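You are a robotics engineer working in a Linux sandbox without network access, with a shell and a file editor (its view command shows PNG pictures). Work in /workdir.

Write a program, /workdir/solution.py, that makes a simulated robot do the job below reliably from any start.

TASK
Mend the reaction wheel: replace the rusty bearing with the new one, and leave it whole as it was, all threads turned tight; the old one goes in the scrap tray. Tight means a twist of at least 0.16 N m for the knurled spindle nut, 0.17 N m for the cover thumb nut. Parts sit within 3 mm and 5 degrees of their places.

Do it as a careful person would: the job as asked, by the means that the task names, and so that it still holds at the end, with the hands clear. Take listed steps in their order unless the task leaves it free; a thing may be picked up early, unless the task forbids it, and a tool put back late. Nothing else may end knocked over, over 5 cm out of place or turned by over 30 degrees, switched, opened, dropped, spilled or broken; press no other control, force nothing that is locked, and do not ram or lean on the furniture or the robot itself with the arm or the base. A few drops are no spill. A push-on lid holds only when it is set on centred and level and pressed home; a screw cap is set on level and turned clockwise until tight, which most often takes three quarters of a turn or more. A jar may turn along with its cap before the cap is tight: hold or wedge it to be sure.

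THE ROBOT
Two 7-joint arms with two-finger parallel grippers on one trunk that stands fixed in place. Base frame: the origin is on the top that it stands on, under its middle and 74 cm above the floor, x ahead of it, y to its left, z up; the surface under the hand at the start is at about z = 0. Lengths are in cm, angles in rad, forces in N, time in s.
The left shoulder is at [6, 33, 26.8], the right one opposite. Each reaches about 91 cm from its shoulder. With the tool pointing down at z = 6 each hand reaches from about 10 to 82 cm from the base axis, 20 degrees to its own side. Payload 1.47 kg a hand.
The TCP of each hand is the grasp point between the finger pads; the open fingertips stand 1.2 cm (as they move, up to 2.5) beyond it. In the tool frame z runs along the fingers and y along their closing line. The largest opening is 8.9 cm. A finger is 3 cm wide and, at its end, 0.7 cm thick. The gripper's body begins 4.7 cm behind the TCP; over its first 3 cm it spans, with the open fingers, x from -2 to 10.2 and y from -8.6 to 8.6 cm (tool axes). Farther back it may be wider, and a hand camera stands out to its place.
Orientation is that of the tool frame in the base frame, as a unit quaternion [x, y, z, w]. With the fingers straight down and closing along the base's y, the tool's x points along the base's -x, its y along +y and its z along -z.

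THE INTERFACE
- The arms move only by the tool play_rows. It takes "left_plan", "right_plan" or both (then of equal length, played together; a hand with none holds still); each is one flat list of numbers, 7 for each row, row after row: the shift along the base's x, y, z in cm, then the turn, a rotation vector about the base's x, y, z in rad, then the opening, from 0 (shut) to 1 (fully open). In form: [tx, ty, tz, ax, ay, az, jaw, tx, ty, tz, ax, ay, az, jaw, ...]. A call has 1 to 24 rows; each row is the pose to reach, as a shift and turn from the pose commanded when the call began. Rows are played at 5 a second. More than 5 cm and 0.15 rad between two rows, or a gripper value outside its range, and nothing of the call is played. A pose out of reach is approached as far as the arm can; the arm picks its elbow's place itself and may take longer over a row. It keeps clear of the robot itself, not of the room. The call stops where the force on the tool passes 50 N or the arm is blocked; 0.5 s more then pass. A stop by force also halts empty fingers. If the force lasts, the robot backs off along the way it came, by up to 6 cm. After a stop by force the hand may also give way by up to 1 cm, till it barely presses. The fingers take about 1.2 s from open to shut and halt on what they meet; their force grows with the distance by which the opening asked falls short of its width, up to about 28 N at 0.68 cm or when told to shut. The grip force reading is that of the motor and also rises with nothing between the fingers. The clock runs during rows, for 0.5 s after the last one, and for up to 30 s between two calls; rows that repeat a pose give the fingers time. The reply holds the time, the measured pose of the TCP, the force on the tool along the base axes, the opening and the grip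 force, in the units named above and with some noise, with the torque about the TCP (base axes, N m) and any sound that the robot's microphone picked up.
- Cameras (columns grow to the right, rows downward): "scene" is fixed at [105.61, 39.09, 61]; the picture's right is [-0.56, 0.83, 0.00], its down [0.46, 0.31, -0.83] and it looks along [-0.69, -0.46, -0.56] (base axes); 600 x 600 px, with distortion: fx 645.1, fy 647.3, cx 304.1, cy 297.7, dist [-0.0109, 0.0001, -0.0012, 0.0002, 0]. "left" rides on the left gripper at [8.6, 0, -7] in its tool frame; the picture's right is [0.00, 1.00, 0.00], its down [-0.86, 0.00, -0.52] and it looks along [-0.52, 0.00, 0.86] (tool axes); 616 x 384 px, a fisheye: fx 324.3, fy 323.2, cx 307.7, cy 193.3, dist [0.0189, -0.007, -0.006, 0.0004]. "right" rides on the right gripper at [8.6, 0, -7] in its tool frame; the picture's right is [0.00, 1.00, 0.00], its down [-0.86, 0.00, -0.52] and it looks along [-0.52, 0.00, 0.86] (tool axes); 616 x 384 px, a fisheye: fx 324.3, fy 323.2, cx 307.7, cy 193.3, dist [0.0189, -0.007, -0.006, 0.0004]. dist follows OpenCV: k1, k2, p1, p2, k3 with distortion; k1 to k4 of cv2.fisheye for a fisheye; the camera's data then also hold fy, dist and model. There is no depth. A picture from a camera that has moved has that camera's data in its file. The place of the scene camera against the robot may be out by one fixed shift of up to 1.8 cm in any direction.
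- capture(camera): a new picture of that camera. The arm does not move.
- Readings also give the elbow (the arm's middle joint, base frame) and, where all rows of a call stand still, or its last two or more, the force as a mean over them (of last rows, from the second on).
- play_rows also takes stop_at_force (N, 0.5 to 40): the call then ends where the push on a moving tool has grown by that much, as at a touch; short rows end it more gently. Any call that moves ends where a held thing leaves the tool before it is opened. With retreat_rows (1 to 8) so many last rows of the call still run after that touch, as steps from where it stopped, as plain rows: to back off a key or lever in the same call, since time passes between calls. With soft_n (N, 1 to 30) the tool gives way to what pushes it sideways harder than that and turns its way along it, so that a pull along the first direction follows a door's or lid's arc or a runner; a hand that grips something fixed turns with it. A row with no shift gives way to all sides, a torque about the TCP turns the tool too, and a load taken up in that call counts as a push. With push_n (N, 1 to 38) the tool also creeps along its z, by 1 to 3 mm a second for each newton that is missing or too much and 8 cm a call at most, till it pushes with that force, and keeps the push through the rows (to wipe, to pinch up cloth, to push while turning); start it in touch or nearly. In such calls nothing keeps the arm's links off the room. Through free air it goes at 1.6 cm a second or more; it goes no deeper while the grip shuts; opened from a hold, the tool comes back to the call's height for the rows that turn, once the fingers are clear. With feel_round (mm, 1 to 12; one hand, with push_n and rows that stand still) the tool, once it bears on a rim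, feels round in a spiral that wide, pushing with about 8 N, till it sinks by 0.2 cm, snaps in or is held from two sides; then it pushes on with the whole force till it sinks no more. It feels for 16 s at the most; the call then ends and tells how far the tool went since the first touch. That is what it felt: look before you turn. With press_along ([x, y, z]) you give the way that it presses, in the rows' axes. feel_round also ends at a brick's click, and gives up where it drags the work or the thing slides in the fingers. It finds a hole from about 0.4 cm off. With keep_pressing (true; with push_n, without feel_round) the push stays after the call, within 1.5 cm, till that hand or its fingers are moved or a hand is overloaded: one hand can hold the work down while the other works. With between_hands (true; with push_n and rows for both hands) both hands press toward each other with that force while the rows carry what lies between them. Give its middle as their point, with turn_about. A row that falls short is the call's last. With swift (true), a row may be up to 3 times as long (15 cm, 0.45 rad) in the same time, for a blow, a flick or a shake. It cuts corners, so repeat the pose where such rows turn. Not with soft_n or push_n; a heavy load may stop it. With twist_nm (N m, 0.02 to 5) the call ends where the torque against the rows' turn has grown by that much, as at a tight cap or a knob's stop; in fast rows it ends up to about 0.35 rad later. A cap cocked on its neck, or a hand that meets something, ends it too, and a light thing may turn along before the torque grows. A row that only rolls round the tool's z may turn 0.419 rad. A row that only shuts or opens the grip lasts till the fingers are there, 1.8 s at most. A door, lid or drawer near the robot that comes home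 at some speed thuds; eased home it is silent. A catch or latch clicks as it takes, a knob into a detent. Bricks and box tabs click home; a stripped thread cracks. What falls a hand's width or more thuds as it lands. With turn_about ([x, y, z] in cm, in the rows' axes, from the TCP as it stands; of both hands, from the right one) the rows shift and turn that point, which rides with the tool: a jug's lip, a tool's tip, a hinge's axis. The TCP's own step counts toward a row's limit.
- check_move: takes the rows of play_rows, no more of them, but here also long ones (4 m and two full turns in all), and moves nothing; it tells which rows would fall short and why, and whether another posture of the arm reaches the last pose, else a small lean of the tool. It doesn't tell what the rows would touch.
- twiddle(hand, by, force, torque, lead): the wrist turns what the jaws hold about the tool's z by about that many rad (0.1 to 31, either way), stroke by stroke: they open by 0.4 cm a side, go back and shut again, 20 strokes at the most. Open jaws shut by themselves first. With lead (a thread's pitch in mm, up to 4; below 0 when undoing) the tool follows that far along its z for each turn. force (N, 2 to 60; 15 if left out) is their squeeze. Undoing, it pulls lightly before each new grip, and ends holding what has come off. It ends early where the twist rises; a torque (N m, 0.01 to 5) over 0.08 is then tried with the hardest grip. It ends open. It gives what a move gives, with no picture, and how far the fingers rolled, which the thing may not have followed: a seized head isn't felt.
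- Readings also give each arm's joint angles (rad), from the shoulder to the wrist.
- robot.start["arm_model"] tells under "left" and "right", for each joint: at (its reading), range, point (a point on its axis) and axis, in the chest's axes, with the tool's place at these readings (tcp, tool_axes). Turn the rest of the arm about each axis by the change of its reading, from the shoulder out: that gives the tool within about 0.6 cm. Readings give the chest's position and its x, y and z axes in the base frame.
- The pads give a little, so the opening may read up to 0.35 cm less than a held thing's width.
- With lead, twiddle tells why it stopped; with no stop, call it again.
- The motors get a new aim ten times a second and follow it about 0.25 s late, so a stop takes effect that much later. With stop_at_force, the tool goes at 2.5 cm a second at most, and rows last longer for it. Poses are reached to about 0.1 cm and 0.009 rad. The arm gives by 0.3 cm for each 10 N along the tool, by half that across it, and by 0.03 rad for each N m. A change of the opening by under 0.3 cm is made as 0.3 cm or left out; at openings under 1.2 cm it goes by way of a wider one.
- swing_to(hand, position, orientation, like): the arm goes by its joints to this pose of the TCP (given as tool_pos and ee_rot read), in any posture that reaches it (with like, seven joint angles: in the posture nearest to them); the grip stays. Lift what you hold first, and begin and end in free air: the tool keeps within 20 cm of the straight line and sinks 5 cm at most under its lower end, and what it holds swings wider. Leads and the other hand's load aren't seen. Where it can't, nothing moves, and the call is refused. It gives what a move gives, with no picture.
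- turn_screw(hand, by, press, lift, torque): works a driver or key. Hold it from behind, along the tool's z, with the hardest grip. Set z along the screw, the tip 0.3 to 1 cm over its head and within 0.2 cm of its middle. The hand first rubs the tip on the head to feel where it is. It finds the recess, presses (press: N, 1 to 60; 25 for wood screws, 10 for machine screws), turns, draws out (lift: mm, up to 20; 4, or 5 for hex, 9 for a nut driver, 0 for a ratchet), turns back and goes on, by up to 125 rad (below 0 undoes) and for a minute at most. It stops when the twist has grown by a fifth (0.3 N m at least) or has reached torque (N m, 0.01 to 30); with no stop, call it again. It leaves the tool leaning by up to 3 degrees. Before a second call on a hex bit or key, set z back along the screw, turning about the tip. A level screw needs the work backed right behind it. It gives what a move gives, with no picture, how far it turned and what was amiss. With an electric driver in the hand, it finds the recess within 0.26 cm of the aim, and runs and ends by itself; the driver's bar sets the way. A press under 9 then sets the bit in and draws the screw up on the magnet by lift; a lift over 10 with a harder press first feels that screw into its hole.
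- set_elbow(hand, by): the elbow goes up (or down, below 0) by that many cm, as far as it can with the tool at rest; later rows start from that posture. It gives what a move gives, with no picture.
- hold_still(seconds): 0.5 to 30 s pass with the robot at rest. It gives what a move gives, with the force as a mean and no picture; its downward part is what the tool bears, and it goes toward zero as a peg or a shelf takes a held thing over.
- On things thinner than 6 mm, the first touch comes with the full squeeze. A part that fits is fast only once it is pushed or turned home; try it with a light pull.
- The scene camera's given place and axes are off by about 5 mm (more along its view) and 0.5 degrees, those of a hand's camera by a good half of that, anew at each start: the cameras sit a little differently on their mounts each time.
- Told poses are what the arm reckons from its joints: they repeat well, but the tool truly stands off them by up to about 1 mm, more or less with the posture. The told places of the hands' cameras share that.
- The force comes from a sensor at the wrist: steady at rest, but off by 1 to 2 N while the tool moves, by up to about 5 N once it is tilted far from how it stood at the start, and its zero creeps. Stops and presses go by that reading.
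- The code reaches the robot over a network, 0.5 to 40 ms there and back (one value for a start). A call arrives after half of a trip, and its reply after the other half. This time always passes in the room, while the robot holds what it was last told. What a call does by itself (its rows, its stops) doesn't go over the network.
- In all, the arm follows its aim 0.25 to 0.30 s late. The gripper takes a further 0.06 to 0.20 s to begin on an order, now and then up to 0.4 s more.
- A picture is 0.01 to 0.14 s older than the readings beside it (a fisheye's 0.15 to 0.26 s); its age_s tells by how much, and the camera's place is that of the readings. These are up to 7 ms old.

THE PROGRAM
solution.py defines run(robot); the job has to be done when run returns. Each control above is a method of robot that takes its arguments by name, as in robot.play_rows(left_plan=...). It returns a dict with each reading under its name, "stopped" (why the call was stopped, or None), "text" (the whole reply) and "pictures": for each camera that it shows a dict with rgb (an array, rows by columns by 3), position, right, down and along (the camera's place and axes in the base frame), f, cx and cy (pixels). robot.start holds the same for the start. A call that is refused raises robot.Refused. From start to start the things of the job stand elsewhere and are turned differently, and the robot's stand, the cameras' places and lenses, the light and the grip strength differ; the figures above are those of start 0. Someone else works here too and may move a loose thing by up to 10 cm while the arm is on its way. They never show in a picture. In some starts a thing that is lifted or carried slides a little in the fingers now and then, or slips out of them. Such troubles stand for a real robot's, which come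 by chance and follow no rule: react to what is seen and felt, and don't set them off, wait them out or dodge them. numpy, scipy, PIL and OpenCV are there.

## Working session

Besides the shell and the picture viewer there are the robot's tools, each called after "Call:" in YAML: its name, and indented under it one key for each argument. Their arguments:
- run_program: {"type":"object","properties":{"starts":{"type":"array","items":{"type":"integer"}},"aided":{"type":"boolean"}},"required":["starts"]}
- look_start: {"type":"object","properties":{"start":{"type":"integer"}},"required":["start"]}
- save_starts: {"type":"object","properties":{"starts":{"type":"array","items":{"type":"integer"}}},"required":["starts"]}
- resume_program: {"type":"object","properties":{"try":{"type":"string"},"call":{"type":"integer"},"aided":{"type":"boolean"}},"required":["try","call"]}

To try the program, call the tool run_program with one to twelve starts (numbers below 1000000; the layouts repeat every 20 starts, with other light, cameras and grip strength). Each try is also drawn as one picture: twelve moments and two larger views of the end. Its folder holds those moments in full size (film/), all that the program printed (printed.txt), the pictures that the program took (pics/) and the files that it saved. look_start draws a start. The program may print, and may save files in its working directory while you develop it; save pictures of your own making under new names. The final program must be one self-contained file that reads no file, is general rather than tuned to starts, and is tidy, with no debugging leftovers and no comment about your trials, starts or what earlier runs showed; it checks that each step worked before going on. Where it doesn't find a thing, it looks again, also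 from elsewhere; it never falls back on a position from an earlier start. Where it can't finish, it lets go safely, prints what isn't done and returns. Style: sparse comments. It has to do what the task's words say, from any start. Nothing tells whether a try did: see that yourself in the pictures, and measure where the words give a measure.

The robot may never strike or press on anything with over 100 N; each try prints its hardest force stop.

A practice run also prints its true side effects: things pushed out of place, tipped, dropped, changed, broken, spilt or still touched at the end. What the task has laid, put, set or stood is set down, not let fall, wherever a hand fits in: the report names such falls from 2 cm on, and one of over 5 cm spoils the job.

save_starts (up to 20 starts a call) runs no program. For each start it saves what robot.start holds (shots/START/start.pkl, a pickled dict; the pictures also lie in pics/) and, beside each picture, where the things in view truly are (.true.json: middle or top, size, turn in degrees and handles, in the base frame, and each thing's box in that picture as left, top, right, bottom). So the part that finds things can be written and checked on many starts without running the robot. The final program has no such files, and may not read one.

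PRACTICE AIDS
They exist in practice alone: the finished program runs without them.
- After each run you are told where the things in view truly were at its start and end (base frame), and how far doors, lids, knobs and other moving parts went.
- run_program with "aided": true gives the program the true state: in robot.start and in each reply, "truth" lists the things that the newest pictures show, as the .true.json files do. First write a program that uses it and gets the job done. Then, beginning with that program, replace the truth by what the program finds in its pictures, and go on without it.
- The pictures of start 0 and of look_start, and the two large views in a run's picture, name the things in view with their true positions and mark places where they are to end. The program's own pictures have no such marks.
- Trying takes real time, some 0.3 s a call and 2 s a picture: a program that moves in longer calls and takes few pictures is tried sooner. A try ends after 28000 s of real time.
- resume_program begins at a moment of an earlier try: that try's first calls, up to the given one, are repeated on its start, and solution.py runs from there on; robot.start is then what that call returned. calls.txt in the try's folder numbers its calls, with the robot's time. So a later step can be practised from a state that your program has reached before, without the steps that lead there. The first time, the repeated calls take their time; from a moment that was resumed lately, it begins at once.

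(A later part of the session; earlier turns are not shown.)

```bash
cd /workdir; cat src/d_parts.py
```

```text
def outline(corners, z):
    return [((*a, z), (*b, z)) for a, b in zip(corners, corners[1:] + corners[:1])]


def round_shape(solids, circles):
    return Shape([(0, 0, *s) for s in solids], [(0, 0, *c) for c in circles], spacing=0.2)


def whole_shape(solids, circles):
    """A turned part as seen from any side."""
    rims = [(radius, z) for radius, *ends in solids for z in ends]
    return Shape([(0, 0, *s) for s in solids], [(0, 0, *c) for c in rims + circles], spacing=0.2, flanks=True)


EAR = [(5.5, 1.12), (7.95, 1.12), (7.95, -1.12), (5.5, -1.12)]
WHEEL = Shape(
    solids=[(0, 0, 5.38, 0, 5.55), (0, 0, 2.25, 5.5, 8.5)]
    + [(s * STUD_SPAN, 0, 1.15, 6.3, 7.55) for s in EITHER]
    + [(s * x, 0, 1.35, 0, 5.55) for s in EITHER for x in (5.8, 6.9)],
    circles=[(0, 0, 5.43, 5.55), (0, 0, 2.3, 8.55)]
    + [(s * STUD_SPAN, 0, r, 7.6) for s in EITHER for r in (1.16, 0.315)]
    + [(s * 8.21, t * 5.7, 0.21, 1.05) for s in EITHER for t in EITHER],
    lines=outline([(8.97, 6.52), (-8.97, 6.52), (-8.97, -6.52), (8.97, -6.52)], 0.97))


class Part:
    """A loose part. Heights count from its underside; `place` is the middle of that underside.

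    width, grip: the opening and the TCP's height that hold it; waist: the middle of its widest stretch;
    seat_z, start_z, entry_z: its height when fitted, on the start of its thread and on the tip of its pin;
    underside: edges that show only from below; under_width: the opening that holds a large part from there.
    """

    pitch = under_width = 0.0
    underside = None
    keyed = reversible = False

    def __init__(self):
        self.place, self.axes, self.seat = None, np.eye(3), None
        self.seated, self.unseen = False, 0

    @property
    def centre(self):
        return self.place + self.axes[:, 2] * self.height / 2

    @property
    def tilt(self):
        return math.acos(np.clip(self.axes[2, 2], -1, 1))

    @property
    def depth(self):
        """How far the part reaches below its centre."""
        return max(radius * math.sin(self.tilt) + (self.height / 2 - z) * math.cos(self.tilt)
                   for _, _, radius, z in self.body.circles)

    @property
    def large(self):
        return self.radius > 2

    @property
    def standing(self):
        return self.tilt < 0.01 and self.place[2] < 0.28

    @property
    def on_head(self):
        return self.tilt > 2.4

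    def flipped(self, place, axes):
        return place + axes[:, 2] * self.height, axes * (1, -1, -1)

    def rest_at(self, fit):
        """Takes the fit's pose; where that is nearly upright, on its side, upside down or on the table, quite so."""
        centre, self.axes = fit.place + fit.axes[:, 2] * self.height / 2, fit.axes
        rest = -wrap(fit.tilt, PI / 2)
        if abs(rest) < (0.08 if self.large else 0.22):
            self.axes = turn(rest * ray(bearing_of(fit.axes[:, 2]) + PI / 2)) @ fit.axes
        if centre[2] < self.depth + 0.28:
            centre = at(centre, self.depth)
        self.place = centre - self.axes[:, 2] * self.height / 2

    def on_axis(self, fit, wheel_yaw):
        """Whether this fit puts the part on its spindle or studs."""
        twisted = self.keyed and abs(wrap(fit.yaw - wheel_yaw, PI)) > 0.05
        return gap(fit.place, self.seat) < 0.4 and fit.place[2] < self.entry_z - 0.1 and not twisted

    def skin(self, tone):
        """How well a colour suits the part's outside."""
        return self.colour(tone)

    def face(self):
        """Points on top of the part that have its colour."""
        radius, z = self.colour_ring
        return np.array([at(radius * ray(a), z) for a in np.arange(16) * PI / 8])


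class ThumbNut(Part):
    name, radius, height, width, grip, waist = "thumb nut", 1.2, 2.0, 2.35, 2.95, 1.35
    seat_z, entry_z, start_z, pitch = 5.6, 6.8, 6.2, 0.1
    shape = round_shape([(1.15, 0.7, 2.0)], [(1.14, 2.0), (0.315, 2.0)])
    body = whole_shape([(0.65, 0, 0.7), (1.18, 0.7, 2.0)], [(0.42, 0), (0.315, 2.0)])
    underside = round_shape([(0.65, 0, 0.7), (1.18, 0.7, 2.0)], [(0.65, 0), (0.65, 0.7)])
    colour_ring = (0.8, 2.0)

    @staticmethod
    def colour(tone):
        return np.clip((tone[..., 0] - tone[..., 1:].max(-1) - 0.05) / 0.4, 0, 1) ** 0.5 * (
            tone[..., 1] - tone[..., 2] < 0.5 * (tone[..., 0] - tone[..., 1]))


class SpindleNut(Part):
    name, radius, height, width, grip, waist = "spindle nut", 1.4, 1.5, 2.77, 2.65, 0.86
    seat_z, entry_z, start_z, pitch = 6.25, 7.3, 7.15, 0.15
    shape = round_shape([(1.35, 0, 1.5)], [(1.4, 1.5), (0.5, 1.5)])
    body = whole_shape([(0.85, 0, 0.23), (1.38, 0.23, 1.5)], [(0.61, 0), (0.5, 1.5)])
    underside = round_shape([(0.85, 0, 0.23), (1.38, 0.23, 1.5)], [(0.85, 0), (0.85, 0.23)])
    colour_ring = (0.95, 1.5)

    @staticmethod
    def colour(tone):
        return np.clip((0.6 - np.ptp(tone, axis=-1)) / 0.2, 0, 1)


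class Cover(Part):
    name, radius, height, width, grip, waist = "cover", 7.9, 3.3, 4.95, 3.0, 0.18
    seat_z, entry_z, under_width, keyed = 5.2, 6.8, 2.2, True
    shape = round_shape([(2.3, 0.4, 3.3)], [(5.43, 0.35), (2.3, 3.35)])
    ears = Shape(
        solids=shape.solids,
        circles=[(s * STUD_SPAN, 0, 0.335, 0.37) for s in EITHER],
        lines=[line for s in EITHER for line in outline([(s * x, y) for x, y in EAR], 0.37)[:3]],
        spacing=0.15)
    body = whole_shape([(5.43, 0, 0.35), (2.35, 0.35, 3.35)], [])
    underside = round_shape([(5.43, 0, 0.35)], [(2.05, 0)])
    colour_ring = (4.0, 0.4)
    colour = staticmethod(paleness)


class Flywheel(Part):
    name, radius, height, width, grip, waist = "flywheel", 4.5, 3.1, 3.59, 4.25, 0.8
    seat_z, entry_z, under_width = 3.15, 7.3, 4.08
    shape = round_shape([(1.72, 1.6, 3.1)], [(4.52, 1.6), (1.72, 3.1), (0.55, 3.1)])
    body = whole_shape([(4.52, 0, 1.6), (1.72, 1.6, 3.1)], [(0.55, 3.1), (3.7, 0)])
    underside = round_shape([(4.52, 0, 1.6)], [(3.7, 0)])
    colour_ring = (3.2, 1.6)

    @staticmethod
    def colour(tone):
        return np.clip((tone[..., 0] - tone[..., 2] - 0.3) / 0.4, 0, 1)


class Bearing(Part):
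    radius, height, width, grip, waist = 1.6, 1.4, 3.19, 2.6, 0.7
    seat_z, entry_z, reversible = 3.0, 7.3, True
    shape = round_shape([(1.55, 0, 1.4)], [(1.6, 1.4), (1.37, 1.4), (0.84, 1.4), (0.57, 1.4)])
    body = whole_shape([(1.6, 0, 1.4)], [(radius, z) for radius in (1.37, 0.84, 0.57) for z in (0, 1.4)])
    colour_ring = (1.08, 1.4)


class NewBearing(Bearing):
    name = "new bearing"
    colour = staticmethod(blueness)

    def skin(self, tone):
        return np.maximum(blueness(tone), SpindleNut.colour(tone))


class OldBearing(Bearing):
    name = "rusty bearing"
    colour_ring = (1.5, 1.3)

    @staticmethod
    def colour(tone):
        return np.clip((tone[..., 0] - tone[..., 1]) / 0.15, 0, 1) * (1 - redness(tone) * 0.6)


def colour_share(shots, part, place, axes):
    views = [tones(shot, place + part.face() @ axes.T) for shot in shots]
    return sum((part.colour(tone) * seen).sum() for tone, seen in views) / (sum(seen.sum() for _, seen in views) + 1)


def ring_score(shot, part, patch, base):
    """How well the edges round each point of the patch match the part's circles."""
    circles = [(radius, z) for x, y, radius, z in part.shape.circles if x == y == 0]
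    total = 0.0
    for z in {z for _, z in circles}:
        tone, seen = tones(shot, patch.points(base + z))
        down, right = np.gradient(cv2.GaussianBlur(tone, (0, 0), 0.7), patch.step, axis=(0, 1))
        xx, yy, xy = (right * right).sum(-1), (down * down).sum(-1), (right * down).sum(-1)
        scale = seen / (xx + yy + 0.3)
        radii = [r for r, height in circles if height == z]
        x, y = patch.stencil(max(radii) + 2 * patch.step)
        far = np.hypot(x, y) + 1e-9
        rings = [np.maximum(1 - np.abs(far - r) / patch.step, 0) for r in radii]
        ring = sum(r / r.sum() for r in rings) / far ** 2
        for image, kernel in ((xx - yy, x * x - y * y), (2 * xy, 2 * x * y)):
            total = total + cv2.filter2D((image * scale).astype(np.float32), -1, (ring * kernel).astype(np.float32))
    return total / len(circles)


def with_ears(shots, part, fit, span=PI / 2):
    """The fit, turned to match the ears if the part has any; None where they do not show."""
    if fit is None or not part.keyed:
        return fit
    place = fit.place - 0.37 * fit.axes[:, 2] * (fit.tilt > PI / 2)
    ears = max((Fit(shots, part.ears, place, fit.axes @ about_z(twist), [0.06, 0.06, 0.03, 0, 0, 0.04], (4, 3, 2, 1.5))
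                for twist in np.arange(-span, span, 0.05)), key=lambda f: f.support * min(f.count / 30, 1))
    fit.axes, fit.yaw = ears.axes, ears.yaw
    return fit if ears.support > 0.35 else None


def find_standing(shots, part, near, span, bases, allowed, lift):
    """The fit of a part standing at one of the given heights within `span` of a point, or None."""
    patch = Patch(near, span + part.radius, 0.1 if span < 9 and not part.large else 0.14)
    options = []
    for base in bases:
        score = sum(ring_score(shot, part, patch, base) for shot in shots) / len(shots)
        radius, z = part.colour_ring
        tint = patch.ring_mean(patch.agreed(shots, base + z, part.colour), radius - 0.15, radius + 0.15)
        score = score * np.minimum(tint / 0.5, 1) * (patch.away(near) <= span)
        options += [(value, at(xy, base)) for xy, value in patch.peaks(score, 1.0, 4, 0.08)]
    options = [place for _, place in sorted(options, key=lambda o: -o[0]) if allowed(place + part.height / 2 * UP)]
    fits = [Fit(shots, part.shape, place, np.eye(3), [0.3, 0.3, lift, 0, 0, 0],
                (4, 3, 2, 1.5) if part.large else (2.5, 2, 1.5)) for place in options[:4]]
    fits = [f for f in fits if f.support > 0.4 and f.count > 25 and colour_share(shots, part, f.place, f.axes) > 0.35]
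    return with_ears(shots, part, max(fits, key=lambda f: f.support, default=None))


def blobs(shots, part, near, span):
    """Points in space round which all shots show a patch of the part's size and colour."""
    size = min(part.radius, 5.0)
    patch = Patch(near, span + 2 * size, max(0.2 * size, span / 80))
    found = []
    for z in np.arange(0.8, 9.1, max(0.7, 0.3 * size)):
        total, views = 0.0, 0
        for shot in shots:
            tone, seen = tones(shot, patch.points(z))
            core, halo = patch.ring_mean(tone, 0, 0.75 * size), patch.ring_mean(tone, 1.35 * size, 1.8 * size)
            unrest = np.sqrt(np.abs(patch.ring_mean(tone ** 2, 1.35 * size, 1.8 * size) - halo ** 2).sum(-1))
            contrast = np.sqrt(np.abs(patch.ring_mean(tone ** 2, 0, 0.75 * size) - 2 * core * halo + halo ** 2).sum(-1))
            score = patch.ring_mean(part.skin(tone), 0, 0.75 * size) * contrast / (contrast + unrest + 0.15)
            total, views = total + seen * np.log(score + 0.05), views + seen
        score = np.exp((total - 0.7) / (views + 0.3)) * (patch.away(near) <= span) * (views > 1)
        found += [(value, at(xy, z)) for xy, value in patch.peaks(score, size, 8, 0.15)]
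    kept = []
    for _, point in sorted(found, key=lambda f: -f[0]):
        if all(norm(point - other) > 0.9 * size for other in kept):
            kept.append(point)
    return kept


def outline_score(shots, part, centres, ups, margin):
    """For many poses at once: how sharply the pictures change across the part's outline, if that is above the table."""
    radii, heights = np.array([(radius, z - part.height / 2) for _, _, radius, z in part.body.circles]).T
    angles = np.arange(20) * PI / 10
    total, count = 0.0, 4.0
    for shot in shots:
        _, _, (_, right, down) = np.linalg.svd([centres.mean(0) - shot.eye])
        outward = np.outer(np.cos(angles), right) + np.outer(np.sin(angles), down)
        along = ups @ outward.T
        across = np.sqrt(np.maximum(1 - along ** 2, 1e-6))
        rim = (along[..., None] * heights + across[..., None] * radii).argmax(-1)
        points = (centres[:, None] + (heights[rim] - radii[rim] * along / across)[..., None] * ups[:, None]
                  + (radii[rim] / across)[..., None] * outward)
        (inner, seen), (outer, _) = (tones(shot, points + s * margin * outward) for s in (-1, 1))
        edge = 1 - np.exp(-np.linalg.norm(inner - outer, axis=-1) / 0.35)
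        total = total + (edge * (0.2 + 0.8 * part.skin(inner)) * seen).sum(1)
        count = count + seen.sum(1)
    lowest = centres[:, 2] + (ups[:, 2:] * heights - np.hypot(ups[:, :1], ups[:, 1:2]) * radii).min(1)
    return total / count + 0.4 * np.minimum(lowest + 0.15, 0)


def inside_score(shots, part, centres, ups):
    """For many poses at once: how well the near end shows a dark bore, and the flank streaks along the axis."""
    total, count = 0.0, 0.3
    for shot in shots:
        sight = shot.eye - centres.mean(0)
        facing = ups @ sight / norm(sight)
        side = np.cross(ups, sight)
        side /= np.linalg.norm(side, axis=1, keepdims=True)
        frames = part.radius * np.stack([np.cross(side, ups), side], 1)
        spokes, arc = (np.c_[np.cos(a), np.sin(a)] @ frames
                       for a in (np.arange(8) * PI / 4, np.linspace(-0.9, 0.9, 14)))
        ends = (centres + np.sign(facing)[:, None] * part.height / 2 * ups)[:, None]
        (bore, seen), (ring, _) = (tones(shot, ends + share * spokes) for share in (0.22, 0.68))
        darker = (1 - np.exp(-np.maximum((ring - bore).max(-1), 0) / 0.6)) * part.colour(ring)
        waists = centres + (part.waist - part.height / 2) * ups
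        upper, lower = (tones(shot, (waists + by * ups)[:, None] + arc)[0] for by in (0.4, -0.4))
        around, along = np.abs(np.diff(upper + lower, axis=1)).mean((1, 2)) / 2, np.abs(upper - lower).mean((1, 2))
        streaks = np.maximum(around - 0.7 * along, 0) / (around + 0.04)
        bore_share = np.minimum(np.abs(facing) / 0.7, 1)
        flank_share = np.clip((0.85 - np.abs(facing)) / 0.3, 0, 1)
        total = total + seen.mean(1) * (0.7 * bore_share * darker.mean(1) + flank_share * streaks)
        count = count + seen.mean(1)
    return total / count


def likeliest_pose(shots, part, centre):
    """Narrows clouds of poses round a point, one for each way to lie, down to the best: (score, waist, up)."""
    chance, size = np.random.default_rng(0), min(part.radius, 4.0)
    lying = [(ray(angle), -ray(angle)) for angle in np.arange(4) * PI / 4]
    ups, kept = (np.array([[UP, UP]]), 30) if part.large else (np.array([(UP, -UP), *lying]), 8)
    centres = centre + 0 * ups
    centres[1:, :, 2] = max(centre[2], part.radius)
    for spread in (0.4, 0.25, 0.15, 0.09, 0.06, 0.04):
        centres, ups = (np.repeat(cloud, 20 if spread < 0.4 else 20 * kept, 1) for cloud in (centres, ups))
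        centres += chance.normal(0, 0.75 * spread * size, ups.shape)
        ups += chance.normal(0, (1.2 if part.large else 0.7) * spread, ups.shape)
        ups /= np.linalg.norm(ups, axis=-1, keepdims=True)
        poses = centres.reshape(-1, 3), ups.reshape(-1, 3)
        score = outline_score(shots, part, *poses, max(0.8 * spread * size, 0.13))
        score = (score if part.large else score + inside_score(shots, part, *poses)).reshape(len(ups), -1)
        best = np.arange(len(ups))[:, None], np.argsort(-score)[:, :kept]
        score, centres, ups = score[best], centres[best], ups[best]
    best = score[:, 0].argmax(), 0
    return score[best], centres[best] + (part.waist - part.height / 2) * ups[best], ups[best]


def frame_on(up):
    """The least turn that takes the vertical to this direction."""
    return turn(math.acos(np.clip(up[2], -1, 1)) * ray(bearing_of(up) + PI / 2))


def fit_body(shots, part, waist, up):
    return Fit(shots, part.body, waist - part.waist * up, frame_on(up), [0.3] * 3 + [0.15] * 3,
               (6, 4, 3, 2, 1.5) if part.large else (3, 2.5, 2, 1.5))


def shows_underside(shots, part, fit):
    leeway = [0.05] * 3 + [0] * 3
    return part.underside and Fit(shots, part.underside, fit.place, fit.axes, leeway, (2, 1.5)).support > 0.3


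def right_way_up(shots, part, waist, up):
    """The fit of a part whose axis is roughly known, but not which end of it is the top."""
    best = max((fit_body(shots, part, waist, u) for u in (up, -up, UP, -UP)), key=lambda f: f.support)
    twin = fit_body(shots, part, best.place + part.waist * best.axes[:, 2], -best.axes[:, 2])
    if part.reversible or abs(best.axes[2, 2]) < 0.3:
        return max(best, twin, key=lambda f: f.support)
    upright, on_head = sorted((best, twin), key=lambda f: f.tilt)
    return on_head if shows_underside(shots, part, on_head) else upright


def find_fallen(shots, part, near, span, allowed):
    """The fit of a part that lies anyhow within `span` of a point, or None."""
    points = [point for point in blobs(shots, part, near, span) if allowed(point)][:8]
    guesses = [likeliest_pose(shots, part, point) for point in points]
    guesses = [(score, waist, up) for score, waist, up in guesses if score > 0.35 and allowed(waist)]
    guesses.sort(key=lambda guess: -fit_body(shots, part, *guess[1:]).support - 0.2 * guess[0])
    fits = [(right_way_up(shots, part, waist, up), score) for score, waist, up in guesses[:3]]
    fit, _ = max(fits, key=lambda f: f[0].support + 0.3 * f[1], default=(None, 0))
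    return with_ears(shots, part, fit) if fit and fit.support > 0.3 else None


def fit_held(shots, part, shape, place, axes):
    """The fit of a part in the fingers, where it may have slid."""
    leeway = [0.2, 0.2, 0.4, 0.06, 0.06, 0] if part.large else [0.12, 0.12, 0.25, 0, 0, 0]
    fits = [Fit(shots, shape, place - slide * UP, axes, leeway, (7,) * part.large + (5, 4, 3, 2, 1.5))
            for slide in np.arange(-0.25, min(part.height, 2.6), 0.25)]
    return max(fits, key=lambda f: f.support - 0.08 * norm(f.place - place))
```

```bash
cd /workdir; cat src/f_room.py; cat ed.py; cat sw.py
```

```text
class Block:
    """An upright box with rounded corners that stands on the table; with `wall`, a hollow one."""

    def __init__(self, centre, top, radius=0.0, half=(0.0, 0.0), yaw=0.0, wall=np.inf):
        self.centre, self.frame = at(centre, 0), about_z(yaw)
        self.top, self.radius, self.half, self.wall = top, radius, half, wall

    def distance(self, points):
        x, y, z = np.moveaxis((points - self.centre) @ self.frame, -1, 0)
        side = beyond(np.abs(x) - self.half[0], np.abs(y) - self.half[1]) - self.radius
        return beyond(np.maximum(side, -side - self.wall), z - self.top)


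STAND_BAR = Block((0, 0), 11, 1.0, (7, 1.5))
ROBOT_BLOCKS = [STAND_BAR, Block((0, 0), 8, 4.8), Block((-3, 0), 70, 1.8, (3, 0)),
                *(Block((6, 33 * s), top, radius) for s in EITHER for top, radius in ((3, 6.5), (32, 4.8)))]


def hand_balls(width):
    """Balls (x, y, z, radius) in the tool frame that fill the hand."""
    half, tip = width / 2, finger_reach(width)
    finger = [(x, half + 0.45, tip - 0.55, 0.6) for x in (-0.9, 0, 0.9)]
    finger += [(x, half + 0.7, tip - 2.2, 0.95) for x in (-0.7, 0.7)]
    finger += [(0, half + 1.2, tip - 4.5, 1.7), (0, half + 1.9, -5.8, 2.2)]
    body = [(0, 0, -7.2, 2.6), (8.3, 0, -7.3, 2.7), (8.6, 0, -9.5, 2.8), (5, 0, -12, 2.5),
            (0, 0, -11.5, 4.6), (0, 0, -17, 5.5), (0, 0, -23, 5.5)]
    return np.array([(x, s * y, z, r) for x, y, z, r in finger for s in EITHER] + body)


class Room:
    """What is known to stand on the table."""

    def __init__(self, parts):
        self.parts = parts
        self.wheel, self.wheel_yaw, self.tray, self.tray_yaw, self.leaflet = None, 0.0, None, 0.0, None

    def wheel_blocks(self):
        if self.wheel is None:
            return []
        studs = [self.wheel + s * STUD_SPAN * ray(self.wheel_yaw) for s in EITHER]
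        return [Block(self.wheel, 1.0, 0, (9, 6.5), self.wheel_yaw), Block(self.wheel, 5.2, 5.4, wall=0.45),
                Block(self.wheel, 2.9, 3.1), Block(self.wheel, 7.3, 0.6), *(Block(stud, 6.8, 0.4) for stud in studs),
                *(Block(stud, 5.2, 0, (1.4, 1.1), self.wheel_yaw) for stud in studs)]

    def over_plate(self, point):
        return self.wheel_blocks()[0].distance(at(point, 0)) < 0

    @staticmethod
    def part_blocks(part):
        if part.tilt > 0.15:
            return [Block(part.centre, part.centre[2] + part.depth + 0.5, part.radius + 0.2)]
        z = part.place[2]
        ears = [Block(part.place, z + 0.37, 0, EAR[1], bearing_of(part.axes[:, 0]))] * part.keyed
        return ears + [Block(part.place, z + top, radius + 0.15) for _, _, radius, _, top in part.body.solids]

    def obstacles(self, without=()):
        """`without` may name parts, blocks, and "wheel" for the wheel with all that sits on it."""
        found = ROBOT_BLOCKS + ([self.leaflet] if self.leaflet else [])
        if "wheel" not in without:
            found += self.wheel_blocks()
        if self.tray is not None:
            found += [Block(self.tray, TRAY[2], 0, (TRAY[0] / 2, TRAY[1] / 2), self.tray_yaw, 0.3)]
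        for part in self.parts:
            if part.place is not None and part not in without and not (part.seated and "wheel" in without):
                found += self.part_blocks(part)
        return [o for o in found if o not in without]

    def in_tray(self, place):
        return (np.abs((place - self.tray) @ about_z(self.tray_yaw))[:2] < np.array(TRAY[:2]) / 2 - 1.0).all()

    def clearances(self, arm, poses, width, without=()):
        """The gap between the hand with its load and the nearest obstacle, for each pose."""
        balls = hand_balls(width)
        if arm.load:
            part, without = arm.load.part, [*without, arm.load.part]
            rim = [at((part.radius - 0.4) * k * ray(a), 0.4) for a in np.arange(16) * PI / 8 for k in (0.5, 1)]
            rim = np.c_[arm.load.offset + np.array(rim) @ arm.load.axes.T, [0.4] * len(rim)]
            balls = np.vstack([balls, rim, [*arm.load.centre, part.height / 2]])
        points = np.array([pose.place + balls[:, :3] @ pose.axes.T for pose in poses])
        forearms, obstacles = np.array([arm.forearm(pose) for pose in poses]), self.obstacles(without)
        return np.min([(o.distance(points) - balls[:, 3]).min(1) for o in obstacles]
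                      + [o.distance(forearms).min(1) - 5.5 for o in obstacles if o not in ROBOT_BLOCKS], axis=0)

    def ways(self, arm, start, goal):
        """(cost, stops, pivot) for ways up, across and down; the hand rolls as it goes, or at one of some places."""
        def carried(pose, place):
            return Pose(place, arm.azimuth(place) + arm.roll_for(pose), pose.lean)

        for lift, sloped, pivot in itertools.product((0, 2.5, 5, 9, 15, 24), (False, True), (None, arm.shoulder)):
            level = max(start.place[2], goal.place[2]) + lift
            a, b = (p.raised(lift) if sloped else p.at_height(level) for p in (start, goal))
            cost, z = lift + 2 * sloped + 0.3 * (pivot is not None), min(a.place[2], b.place[2])
            yield cost, [start, a, b, goal], pivot
            places = [(0.6, a.place), (0.6, b.place), (3, at(self.wheel, z))]
            places += [(5, a.place + 10 * ray(angle)) for angle in np.arange(6) * PI / 3]
            for extra, place in places:
                yield cost + extra, [start, a, carried(a, place), carried(b, place), b, goal], pivot

    def lowered(self, arm, rows, without):
        """The rows sunk toward the height of their lower end, wherever there is room under the load."""
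        rows = [arm.pose, *rows]
        heights = np.array([row.place[2] for row in rows])
        lows = heights.copy()
        for z in np.arange(min(heights[0], heights[-1]), heights.max(), 0.8)[::-1]:
            poses = [row.at_height(z) for row in rows]
            free = (self.clearances(arm, poses, arm.width, without) > 1.8) & list(map(arm.in_range, poses))
            lows = np.where(ndimage.minimum_filter1d(free, 3) & (lows < z + 0.81), np.minimum(z, lows), lows)
        lows[[0, -1]] = heights[[0, -1]]
        apart = np.abs(np.arange(len(rows)) - np.arange(len(rows))[:, None])
        return [row.at_height(z) for row, z in zip(rows, np.minimum((lows - 3.0 * apart).max(1), heights))][1:]

    def route(self, arm, goal, without=()):
        """Rows that take the hand to the goal, as low as is safe; or None."""
        start = arm.pose
        width = arm.width if arm.load else arm.opening
        ends = self.clearances(arm, [start, goal], width, without)
        refusals = 0
        for _, stops, pivot in sorted(self.ways(arm, start, goal), key=lambda way: way[0]):
            legs = [(p, q) for p, q in zip(stops, stops[1:])
                    if norm(q.place - p.place) + abs(q.heading - p.heading) + abs(q.lean - p.lean) > 1e-6]
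            fine = [start] + [r for p, q in legs for r in p.toward(q, 1.5, 0.15, pivot)]
            needed = np.full(len(fine), 1.5)
            for end, margin in zip((start, goal), ends):
                near = np.array([gap(p.place, end.place) < 3 for p in fine])
                needed[near] = np.minimum(needed[near], margin - 0.2)
            between = [p for p in fine if min(norm(p.place - start.place), norm(p.place - goal.place)) > 2]
            if arm.in_range(start) and arm.in_range(goal) and not all(map(arm.in_range, between[::2])):
                continue
            if (self.clearances(arm, fine, width, without) < needed).any():
                continue
            rows = [start] * (not legs)
            for p, q in legs:
                rolling = norm(q.place - p.place) + abs(q.lean) + abs(p.lean) < 1e-6 and not arm.load
                rows += [p] * (rolling and not rows)
                rows += p.toward(q, 3.4 if arm.load else 4.2, 0.4 if rolling else 0.13, pivot) + [q]
            for choice in [self.lowered(arm, rows, without)] * bool(arm.load) + [rows]:
                if arm.can_follow(choice):
                    return choice
            refusals += 1
            if refusals > 7:
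                break
        return None


import re
def sub(f, a, b, n=1):
    p = '/workdir/src/' + f; s = open(p).read()
    assert s.count(a) >= 1 and (n == 0 or s.count(a) == n), (f, s.count(a), a[:60])
    open(p, 'w').write(s.replace(a, b))
def redef(f, name, text, cls=None):
    """replace a def (method or function) by name"""
    p = '/workdir/src/' + f; s = open(p).read()
    start = s.index('class ' + cls) if cls else 0
    m = re.compile(r'^( *)(?:@\w+\n *)?def %s\(' % name, re.M).search(s, start); assert m, name
    ind = m.group(1)
    e = re.compile(r'\n\n+(?= {0,%d}\S)' % len(ind)).search(s, m.end())
    end = e.start() if e else len(s.rstrip('\n'))
    text = text.strip('\n')
    s = s[:m.start()] + text + s[end:] if text else s[:m.start()] + (s[e.end():] if e else '')
    open(p, 'w').write(s)
import re,sys
run,s,first,pat,N,w=sys.argv[1:7]
n=0;on=False;k=0
for l in open(f'/workdir/runs/{run}_start{s}/log.txt'):
    if l[0].isdigit(): n=int(l.split()[0])
    if re.search(first,l): on=True
    if on and re.search(pat,l):
        print('' if l[0].isdigit() else n,l.strip()[:int(w)]); k+=1
        if k>=int(N): break
```

```bash
cd /workdir; cat src/e_arm.py; python3 sw.py 046 356 'DROP.*new|new bearing' '.' 0 100 | head -3; grep -n "DROP" runs/046_start356/log.txt | head -20; cat runs/046_start356/printed.txt | tail -30
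```

```text
LEANS = (-0.5, 0.9)


class Pose:
    """A tool pose: the TCP, the camera side's direction (not wrapped), and a lean of the fingers that way."""

    def __init__(self, place, heading, lean=0.0):
        self.place, self.heading, self.lean = np.array(place, float), float(heading), float(lean)

    @property
    def axes(self):
        return about_z(self.heading) @ turn([0, -self.lean, 0]) @ np.diag([1.0, -1.0, -1.0])

    def moved(self, shift):
        return Pose(self.place + shift, self.heading, self.lean)

    def raised(self, by):
        return self.moved(by * UP)

    def at_height(self, z):
        return Pose(at(self.place, z), self.heading, self.lean)

    def rolled_to(self, heading):
        return Pose(self.place, heading, self.lean)

    def shifted(self, aside=0.0, ahead=0.0):
        return self.moved(self.axes @ (aside, 0, ahead))

    def lowest_tip(self, width):
        return self.place[2] - finger_reach(width) * math.cos(self.lean) - 1.5 * abs(math.sin(self.lean))

    def resembles(self, other):
        return (abs(self.heading - other.heading) < 0.5 and abs(self.lean - other.lean) < 0.1
                and gap(self.place, other.place) < 2)

    def toward(self, other, step=4.0, swing=0.13, pivot=None):
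        """Rows from here to the other pose: straight, or curving round a pivot."""
        a, b = (np.array([*p.place, p.heading, p.lean]) for p in (self, other))
        length, angle = norm(b[:3] - a[:3]), norm(b[3:] - a[3:])
        if pivot is not None:
            for q in a, b:
                q[:2] = gap(q, pivot), bearing_of(q[:2] - pivot[:2])
            length = norm([b[0] - a[0], max(a[0], b[0]) * (b[1] - a[1]), b[2] - a[2]])
        count = max(1, math.ceil(max(length / step, angle / swing) - 1e-6))
        rows = [a + (b - a) * (i + 1) / count for i in range(count)]
        return [Pose(q[:3] if pivot is None else at(pivot + q[0] * ray(q[1]), q[2]), q[3], q[4]) for q in rows]


def plain_grip(part, heading, lean, slant):
    """Holds the part by its axis at a slant to it, with the fingertips as deep as without a slant."""
    tip, own = finger_reach(part.width), Pose(UP, heading, lean - slant).axes
    rise = part.grip - tip + tip * math.cos(slant) + 1.4 * abs(math.sin(slant))
    back = (rise - part.height + 0.4) * math.tan(slant)
    return Pose(part.centre - (rise - part.height / 2) * own[:, 2] - back * own[:, 0], heading, lean)


def tumbled_grip(part, heading, width, turning=False):
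    """Holds a small part that lies on its side or its head; `turning` leaves room for a quarter turn."""
    now, then = (part.height - part.waist, part.radius) if part.on_head else (part.radius, part.waist)
    deep, aside, leans = now - 0.2, 0.0, np.array(LEANS)
    if turning:
        room_below = (now - 0.15, then) - 1.5 * np.abs(np.sin(leans))
        deep, aside = np.linalg.solve(np.c_[np.cos(leans), -np.sin(leans)], room_below)
    pose = Pose(part.place + part.waist * part.axes[:, 2], heading, leans[0] * turning)
    return pose.shifted(aside, deep - finger_reach(width))


def headings_along(line, azimuth):
    return [azimuth + wrap(bearing_of(line) - azimuth, PI) + k * PI for k in (-1, 0, 1)]


def side_grips(part, azimuth):
    """(cost, pose) for the ways to take a part across its axis."""
    up, headings = part.axes[:, 2] * (-1 if part.on_head else 1), list(azimuth + np.arange(-2.1, 2.2, 0.3))
    if up[2] < 0.999:
        headings += headings_along(up, azimuth)
    if part.keyed:
        headings += headings_along(part.axes[:, 0], azimuth)
    for heading in headings:
        skew, along = abs(up @ ray(heading + PI / 2)), math.atan2(-up @ ray(heading), up[2])
        if skew > 0.17:
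            continue
        cost = 10 * skew + 3 * (part.keyed and abs(part.axes[:, 0] @ ray(heading + PI / 2)) > 0.02)
        if part.tilt > 0.7 and not part.large:
            for aside in 0, -1.1, 1.1:
                yield cost + 6 + 2 * abs(aside), tumbled_grip(part, heading, part.width).shifted(aside)
            if along < 0 or part.on_head:
                yield cost, tumbled_grip(part, heading, part.width, True)
            continue
        loose = itertools.product((0, 0.2, 0.35, 0.5, 0.7, -0.2, -0.35), (0, -0.9, 0.9))
        for slant, aside in [(0, 0)] if part.seated or part.on_head else loose:
            if LEANS[0] < along + slant < LEANS[1]:
                yield (cost + 4 * bool(slant or aside) + 4 * abs(slant) + 2 * abs(aside),
                       plain_grip(part, heading, along + slant, slant).shifted(aside))


def end_grips(part, azimuth):
    """(cost, pose) for the ways to take a small part that lies on its side by its two ends."""
    middle = (part.height / 2 - part.waist) * part.axes[:, 2]
    for heading, aside in itertools.product(headings_along(np.cross(UP, part.axes[:, 2]), azimuth), (0, -0.9, 0.9)):
        pose = tumbled_grip(part, heading, part.height).shifted(aside)
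        yield 2 * abs(aside), Pose(pose.place + middle, heading)


def ear_grips(part, azimuth):
    """(cost, pose) for the ways to take the cover by an ear when it lies on its head."""
    for heading, side in itertools.product(headings_along(part.axes[:, 0], azimuth), EITHER):
        yield 0, Pose(part.place + side * 7.2 * part.axes[:, 0] + 1.0 * UP, heading)


def rough_grips(part, azimuth):
    """(cost, pose) for the ways to pinch a small part without regard to how it lies."""
    floor = part.centre[2] - part.depth
    for roll, lean, aside in itertools.product(np.arange(-2.1, 2.2, 0.15), (0, 0.35, 0.7, -0.35), (0, -1, 1)):
        pose = Pose(part.centre, azimuth + roll, lean).shifted(aside)
        ahead = (pose.lowest_tip(part.width) - floor - 0.25) / math.cos(lean)
        if ahead + finger_reach(part.width) > 0.3:
            yield 4 * abs(lean) + abs(aside), pose.shifted(ahead=ahead)


def kinds_of_grip(part):
    """(grips, the part's width between the fingers, their play on the way down), the best kind first."""
    if part.large and part.tilt > 1.2:
        grips, play = (ear_grips, 1.6) if part.keyed else (side_grips, 0.6)
        return [(grips, part.under_width, play)] if part.on_head else []
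    across = [(side_grips, part.width, play) for play in ((2.2, 1.0) if part.standing else (1.2, 0.7))]
    return across + [(end_grips, part.height, 1.0)] if abs(part.axes[2, 2]) < 0.3 else across


class Load:
    """A held part and its pose in the tool frame."""

    def __init__(self, part, width=None):
        self.part, self.width = part, width or part.width
        self.offset, self.axes = part.grip * UP, np.diag([1.0, -1.0, -1.0])

    def note(self, arm, place, axes):
        """Takes over a pose in the room, squared up and centred as the pads leave it."""
        centre, axes = (place + axes[:, 2] * self.part.height / 2 - arm.place) @ arm.axes, arm.axes.T @ axes
        up = axes[:, 2] * ((0, 1, 0) if abs(axes[1, 2]) > 0.7 else (1, 0, 1))
        up /= norm(up)
        self.offset, self.axes = centre * (1, 0, 1) - up * self.part.height / 2, turn(np.cross(axes[:, 2], up)) @ axes
        return self

    @property
    def centre(self):
        return self.offset + self.axes[:, 2] * self.part.height / 2

    @property
    def lean(self):
        """The lean of the tool at which the part is level; a quarter turn where it is held by its ends."""
        lean = PI / 2 if abs(self.axes[1, 2]) > 0.7 else math.atan2(self.axes[0, 2], -self.axes[2, 2])
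        return lean if abs(lean) > 0.02 else 0.0

    @property
    def askew(self):
        return abs(self.lean) > 0.06 or abs(self.offset[0]) > 0.4 or self.offset[2] > self.part.grip + 0.8

    def resting(self):
        """The lean at which to lay the part down, as near to upright as can be, and its underside's height then."""
        part = self.part
        for quarters, z in ((0, 0.0), (1, part.radius), (-1, part.radius), (2, part.height)):
            lean = wrap(self.lean - quarters * PI / 2)
            if LEANS[0] - 0.1 < lean < LEANS[1] + 0.25 or part.large:
                break
        return float(np.clip(lean, *LEANS)), z

    def pose_for(self, place, heading, lean=None):
        pose = Pose(place, heading, self.lean if lean is None else lean)
        pose.place = pose.place - pose.axes @ self.offset
        return pose

    def heading_for(self, yaw):
        return yaw - bearing_of(Pose(UP, 0, self.lean).axes @ self.axes[:, 0])


class Arm:
    OPEN = 8.88

    def __init__(self, robot, name):
        self.robot, self.name = robot, name
        self.side = 1 if name == "left" else -1
        self.shoulder = np.array([6.0, 33.0 * self.side, 26.8])
        self.mount, self.calibrated = np.zeros(6), False
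        self.opening, self.load = self.OPEN, None
        self.home = [*robot.start[f"{name}_joint angles"][:6], 0.0]
        self.read(robot.start)
        self.aim_at_reading()

    def read(self, reply):
        def value(key):
            return reply[f"{self.name}_{key}"]

        self.place, self.axes = np.array(value("tool_pos")), Rotation.from_quat(value("ee_rot")).as_matrix()
        self.force = np.array(reply.get(f"{self.name}_mean force", value("wrist_force")))
        self.width, self.elbow = value("grip_width"), np.array(value("elbow"))
        self.bend, self.roll = value("joint angles")[5], self.side * value("joint angles")[6]

    def aim_at_reading(self):
        guess = self.azimuth(self.place) + self.roll
        heading = guess + wrap(bearing_of(self.axes[:, 1]) + PI / 2 - guess)
        self.pose = Pose(self.place, heading, math.atan2(self.axes[:, 2] @ ray(heading), -self.axes[2, 2]))
        self.aim_place, self.aim_axes = self.place, self.axes

    def azimuth(self, point):
        return bearing_of(np.asarray(point)[:2] - self.shoulder[:2])

    def roll_for(self, pose):
        return pose.heading - self.azimuth(pose.place)

    def strain(self, pose):
        """A cost for rolling far, and for leaning outward, which straightens the wrist."""
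        roll = abs(self.roll_for(pose))
        return 0.4 * roll + 10 * max(pose.lean - 0.4, 0) * max(1.3 - roll, 0)

    def polar(self, radius, azimuth, z, roll=0.0):
        return Pose(at(self.shoulder + radius * ray(azimuth), z), azimuth + roll)

    def wrist(self, pose):
        fingers, out = pose.axes[:, 2], ray(self.azimuth(pose.place))
        return pose.place - 24.7 * fingers - 7.6 * (out - (out @ fingers) * fingers)

    def in_range(self, pose):
        wrist = self.wrist(pose) - self.shoulder
        return (10.3 < norm(wrist) < 62.5 and norm(wrist[:2]) > 7.5 and wrist @ ray(self.azimuth(pose.place)) > 4
                and gap(pose.place, self.shoulder * (1, -1, 1)) > 19)

    def stretch(self, pose):
        """How far the wrist lies outside the span in which the arm moves freely."""
        return max(abs(norm(self.wrist(pose) - self.shoulder) - 35) - 19, 0)

    def forearm(self, pose):
        """Points along the forearm, with the elbow taken to stand high."""
        wrist = self.wrist(pose)
        way = wrist - self.shoulder
        span = min(norm(way), 64.0)
        rise = math.acos(np.clip((29.8 ** 2 + span ** 2 - 35.1 ** 2) / (2 * 29.8 * span), -1, 1))
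        rise += math.atan2(way[2], math.hypot(way[0], way[1]))
        elbow = self.shoulder + 29.8 * (math.cos(rise) * ray(bearing_of(way)) + math.sin(rise) * UP)
        return wrist + (elbow - wrist) * np.array([[0.0], [0.2], [0.4], [0.7]])

    def plan(self, poses, openings):
        rows, before = [], np.zeros(3)
        for pose, opening in zip(poses, openings):
            swing = rotvec(pose.axes @ self.aim_axes.T)
            other_way = swing * (1 - 2 * PI / max(norm(swing), 1e-9))
            before = min(swing, other_way, key=lambda v: norm(v - before)) if norm(swing) > 0.1 else swing
            rows += [*(pose.place - self.aim_place), *before, min(opening / self.OPEN, 1.0)]
        return [float(v) for v in rows]

    def can_follow(self, poses):
        poses = poses[::-1][::len(poses) // 20 + 1][::-1]
        try:
            reply = self.robot.check_move(**{f"{self.name}_plan": self.plan(poses, [self.opening] * len(poses))})
        except self.robot.Refused:
            return False
        return "fall short" not in reply["text"]

    def play(self, poses, openings=None, **options):
        """Goes through the poses. Returns whether a stop that the options asked for ended it."""
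        openings = openings or [self.opening] * len(poses)
        for i in range(0, len(poses), 24):
            rows = slice(i, i + 24)
            reply = self.robot.play_rows(**{f"{self.name}_plan": self.plan(poses[rows], openings[rows])}, **options)
            if self.played(reply, poses[rows], openings[rows][-1], "push_n" in options):
                return True
        return False

    def played(self, reply, poses, opening, pressed=False):
        start, stop = self.pose, reply["stopped"] or ""
        fell_short = "out of reach" in reply["text"]
        self.read(reply)
        self.opening = opening
        if "on the row's line" in stop:
            way = poses[-1].place - start.place
            place = start.place + way * ((self.place - start.place) @ way) / (way @ way)
            self.pose = Pose(place, start.heading, start.lean)
            self.aim_place = place
        elif stop or fell_short or pressed:
            self.aim_at_reading()
        else:
            self.pose = poses[-1]
            self.aim_place, self.aim_axes = self.pose.place, self.pose.axes
        if self.load and ("left the tool" in stop or self.width < self.load.width - 1.0):
            part, self.load = self.load.part, None
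            part.place, part.axes, part.seated = at(self.place, 0), np.eye(3), False
            raise Slipped(f"the {part.name} slipped out of the fingers")
        if "passed its limit" in stop or "blocked" in stop:
            raise Bumped(f"the {self.name} arm met something")
        if fell_short:
            raise OutOfReach(f"the {self.name} arm fell short")
        return bool(stop)

    def go(self, pose, step=4.0, rest=0):
        self.play(self.pose.toward(pose, step) + [pose] * rest)

    def settle(self, pose, within=0.055):
        """Goes to the pose and trims away what the readings show to be left over."""
        self.go(pose, 2.5, rest=1)
        for _ in range(5):
            miss, twist = pose.place - self.place, rotvec(pose.axes @ self.axes.T)
            if norm(miss * (1, 1, 0.4)) < within and norm(twist) < 0.007:
                break
            self.aim_place, self.aim_axes = self.aim_place - 0.7 * miss, turn(-0.7 * twist) @ self.aim_axes
            self.play([pose, pose])

    def feel_to(self, z, force, step=0.2):
        """Moves straight up or down to a height; returns whether it met resistance first."""
        return self.play(self.pose.toward(self.pose.at_height(z), step), stop_at_force=force)

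    def set_opening(self, opening):
        self.play([self.pose], [opening])

    def twist(self, by, torque, pitch):
        """Turns what lies between the fingers clockwise. Returns whether it stood still under the torque."""
        reply = self.robot.twiddle(hand=self.name, by=by, force=60, torque=torque, lead=10 * pitch)
        self.read(reply)
        self.aim_at_reading()
        self.opening = self.width
        return "rose to the torque" in (reply["stopped"] or "") and abs(float(reply["fingers rolled"])) < 0.08

    def reset_posture(self):
        """Goes high up and swings by the joints into the posture that the arm began with."""
        with contextlib.suppress(OutOfReach):
            self.go(self.pose.at_height(34))
        here = np.clip(gap(self.place, self.shoulder), 30, 48), self.azimuth(self.place)
        for radius, azimuth in [here, (42, here[1] / 2), (40, 0), (34, self.side / 2)] * bool(self.place[2] > 25):
            goal = self.polar(radius, azimuth, 36)
            with contextlib.suppress(self.robot.Refused):
                self.read(self.robot.swing_to(hand=self.name, position=goal.place.tolist(), like=self.home,
                                              orientation=Rotation.from_matrix(goal.axes).as_quat().tolist()))
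                return self.aim_at_reading()

    def pause(self):
        self.read(self.robot.hold_still(seconds=0.5))
        return self.force

    def look(self):
        self.pause()
        picture = self.robot.capture(camera=self.name)["pictures"][self.name]
        return Shot(picture, self.place, self.axes, self.width, self.mount)

    def tend_elbow(self, goal):
        """Keeps the elbow high, except for a goal so near the shoulder that it is reached only with the elbow out."""
        by = 25 * (self.elbow[2] < self.forearm(self.pose)[-1, 2] - 6)
        if norm(self.wrist(goal) - self.shoulder) < 13.2:
            by = self.shoulder[2] - 3 - self.elbow[2] if gap(self.place, goal.place) < 3 else by
        if abs(by) > 2:
            with contextlib.suppress(self.robot.Refused):
                self.read(self.robot.set_elbow(hand=self.name, by=by))


def play_together(robot, paths):
    count = max(map(len, paths.values()))
    for i in range(0, count, 24):
        rows = {arm: (path + path[-1:] * (count - len(path)))[i:i + 24] for arm, path in paths.items()}
        reply = robot.play_rows(**{f"{arm.name}_plan": arm.plan(rows[arm], [arm.opening] * 24) for arm in rows})
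        for arm in rows:
            arm.read(reply)
            arm.aim_at_reading()
        for arm, poses in rows.items():
            arm.played(reply, poses, arm.opening)


426 === STEP put_on new bearing call 427 real 1252 cpu 74
63:   DROP thumb nut off row 2 at [34.26 20.91 11.49] from wheel 8.8
166:   DROP thumb nut off row 3 at [27.98 10.73 13.75] from wheel 3.2
273:   DROP flywheel off row 12 at [57.07 28.01 7.92] from wheel 31.1
350:   DROP new bearing on row 9 at [29.53 13.52 11.92] from wheel 0.0
the thumb nut slipped out of the fingers
the thumb nut slipped out of the fingers
the thumb nut slipped out of the fingers
the flywheel slipped out of the fingers
the new bearing slipped out of the fingers
the new bearing lay so that the hand could not take it
the new bearing lay so that the hand could not take it
the new bearing lay so that the hand could not take it
the new bearing lay so that the hand could not take it
the new bearing lay so that the hand could not take it
the new bearing lay so that the hand could not take it
the new bearing lay so that the hand could not take it
the new bearing lay so that the hand could not take it
the new bearing lay so that the hand could not take it
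the new bearing lay so that the hand could not take it
the new bearing lay so that the hand could not take it
Stopped: giving up on the new bearing. Not done: fit the new bearing; fit the flywheel; fit the spindle nut; fit the cover; fit the thumb nut; fit the thumb nut; check that the first thumb nut is still tight.
```

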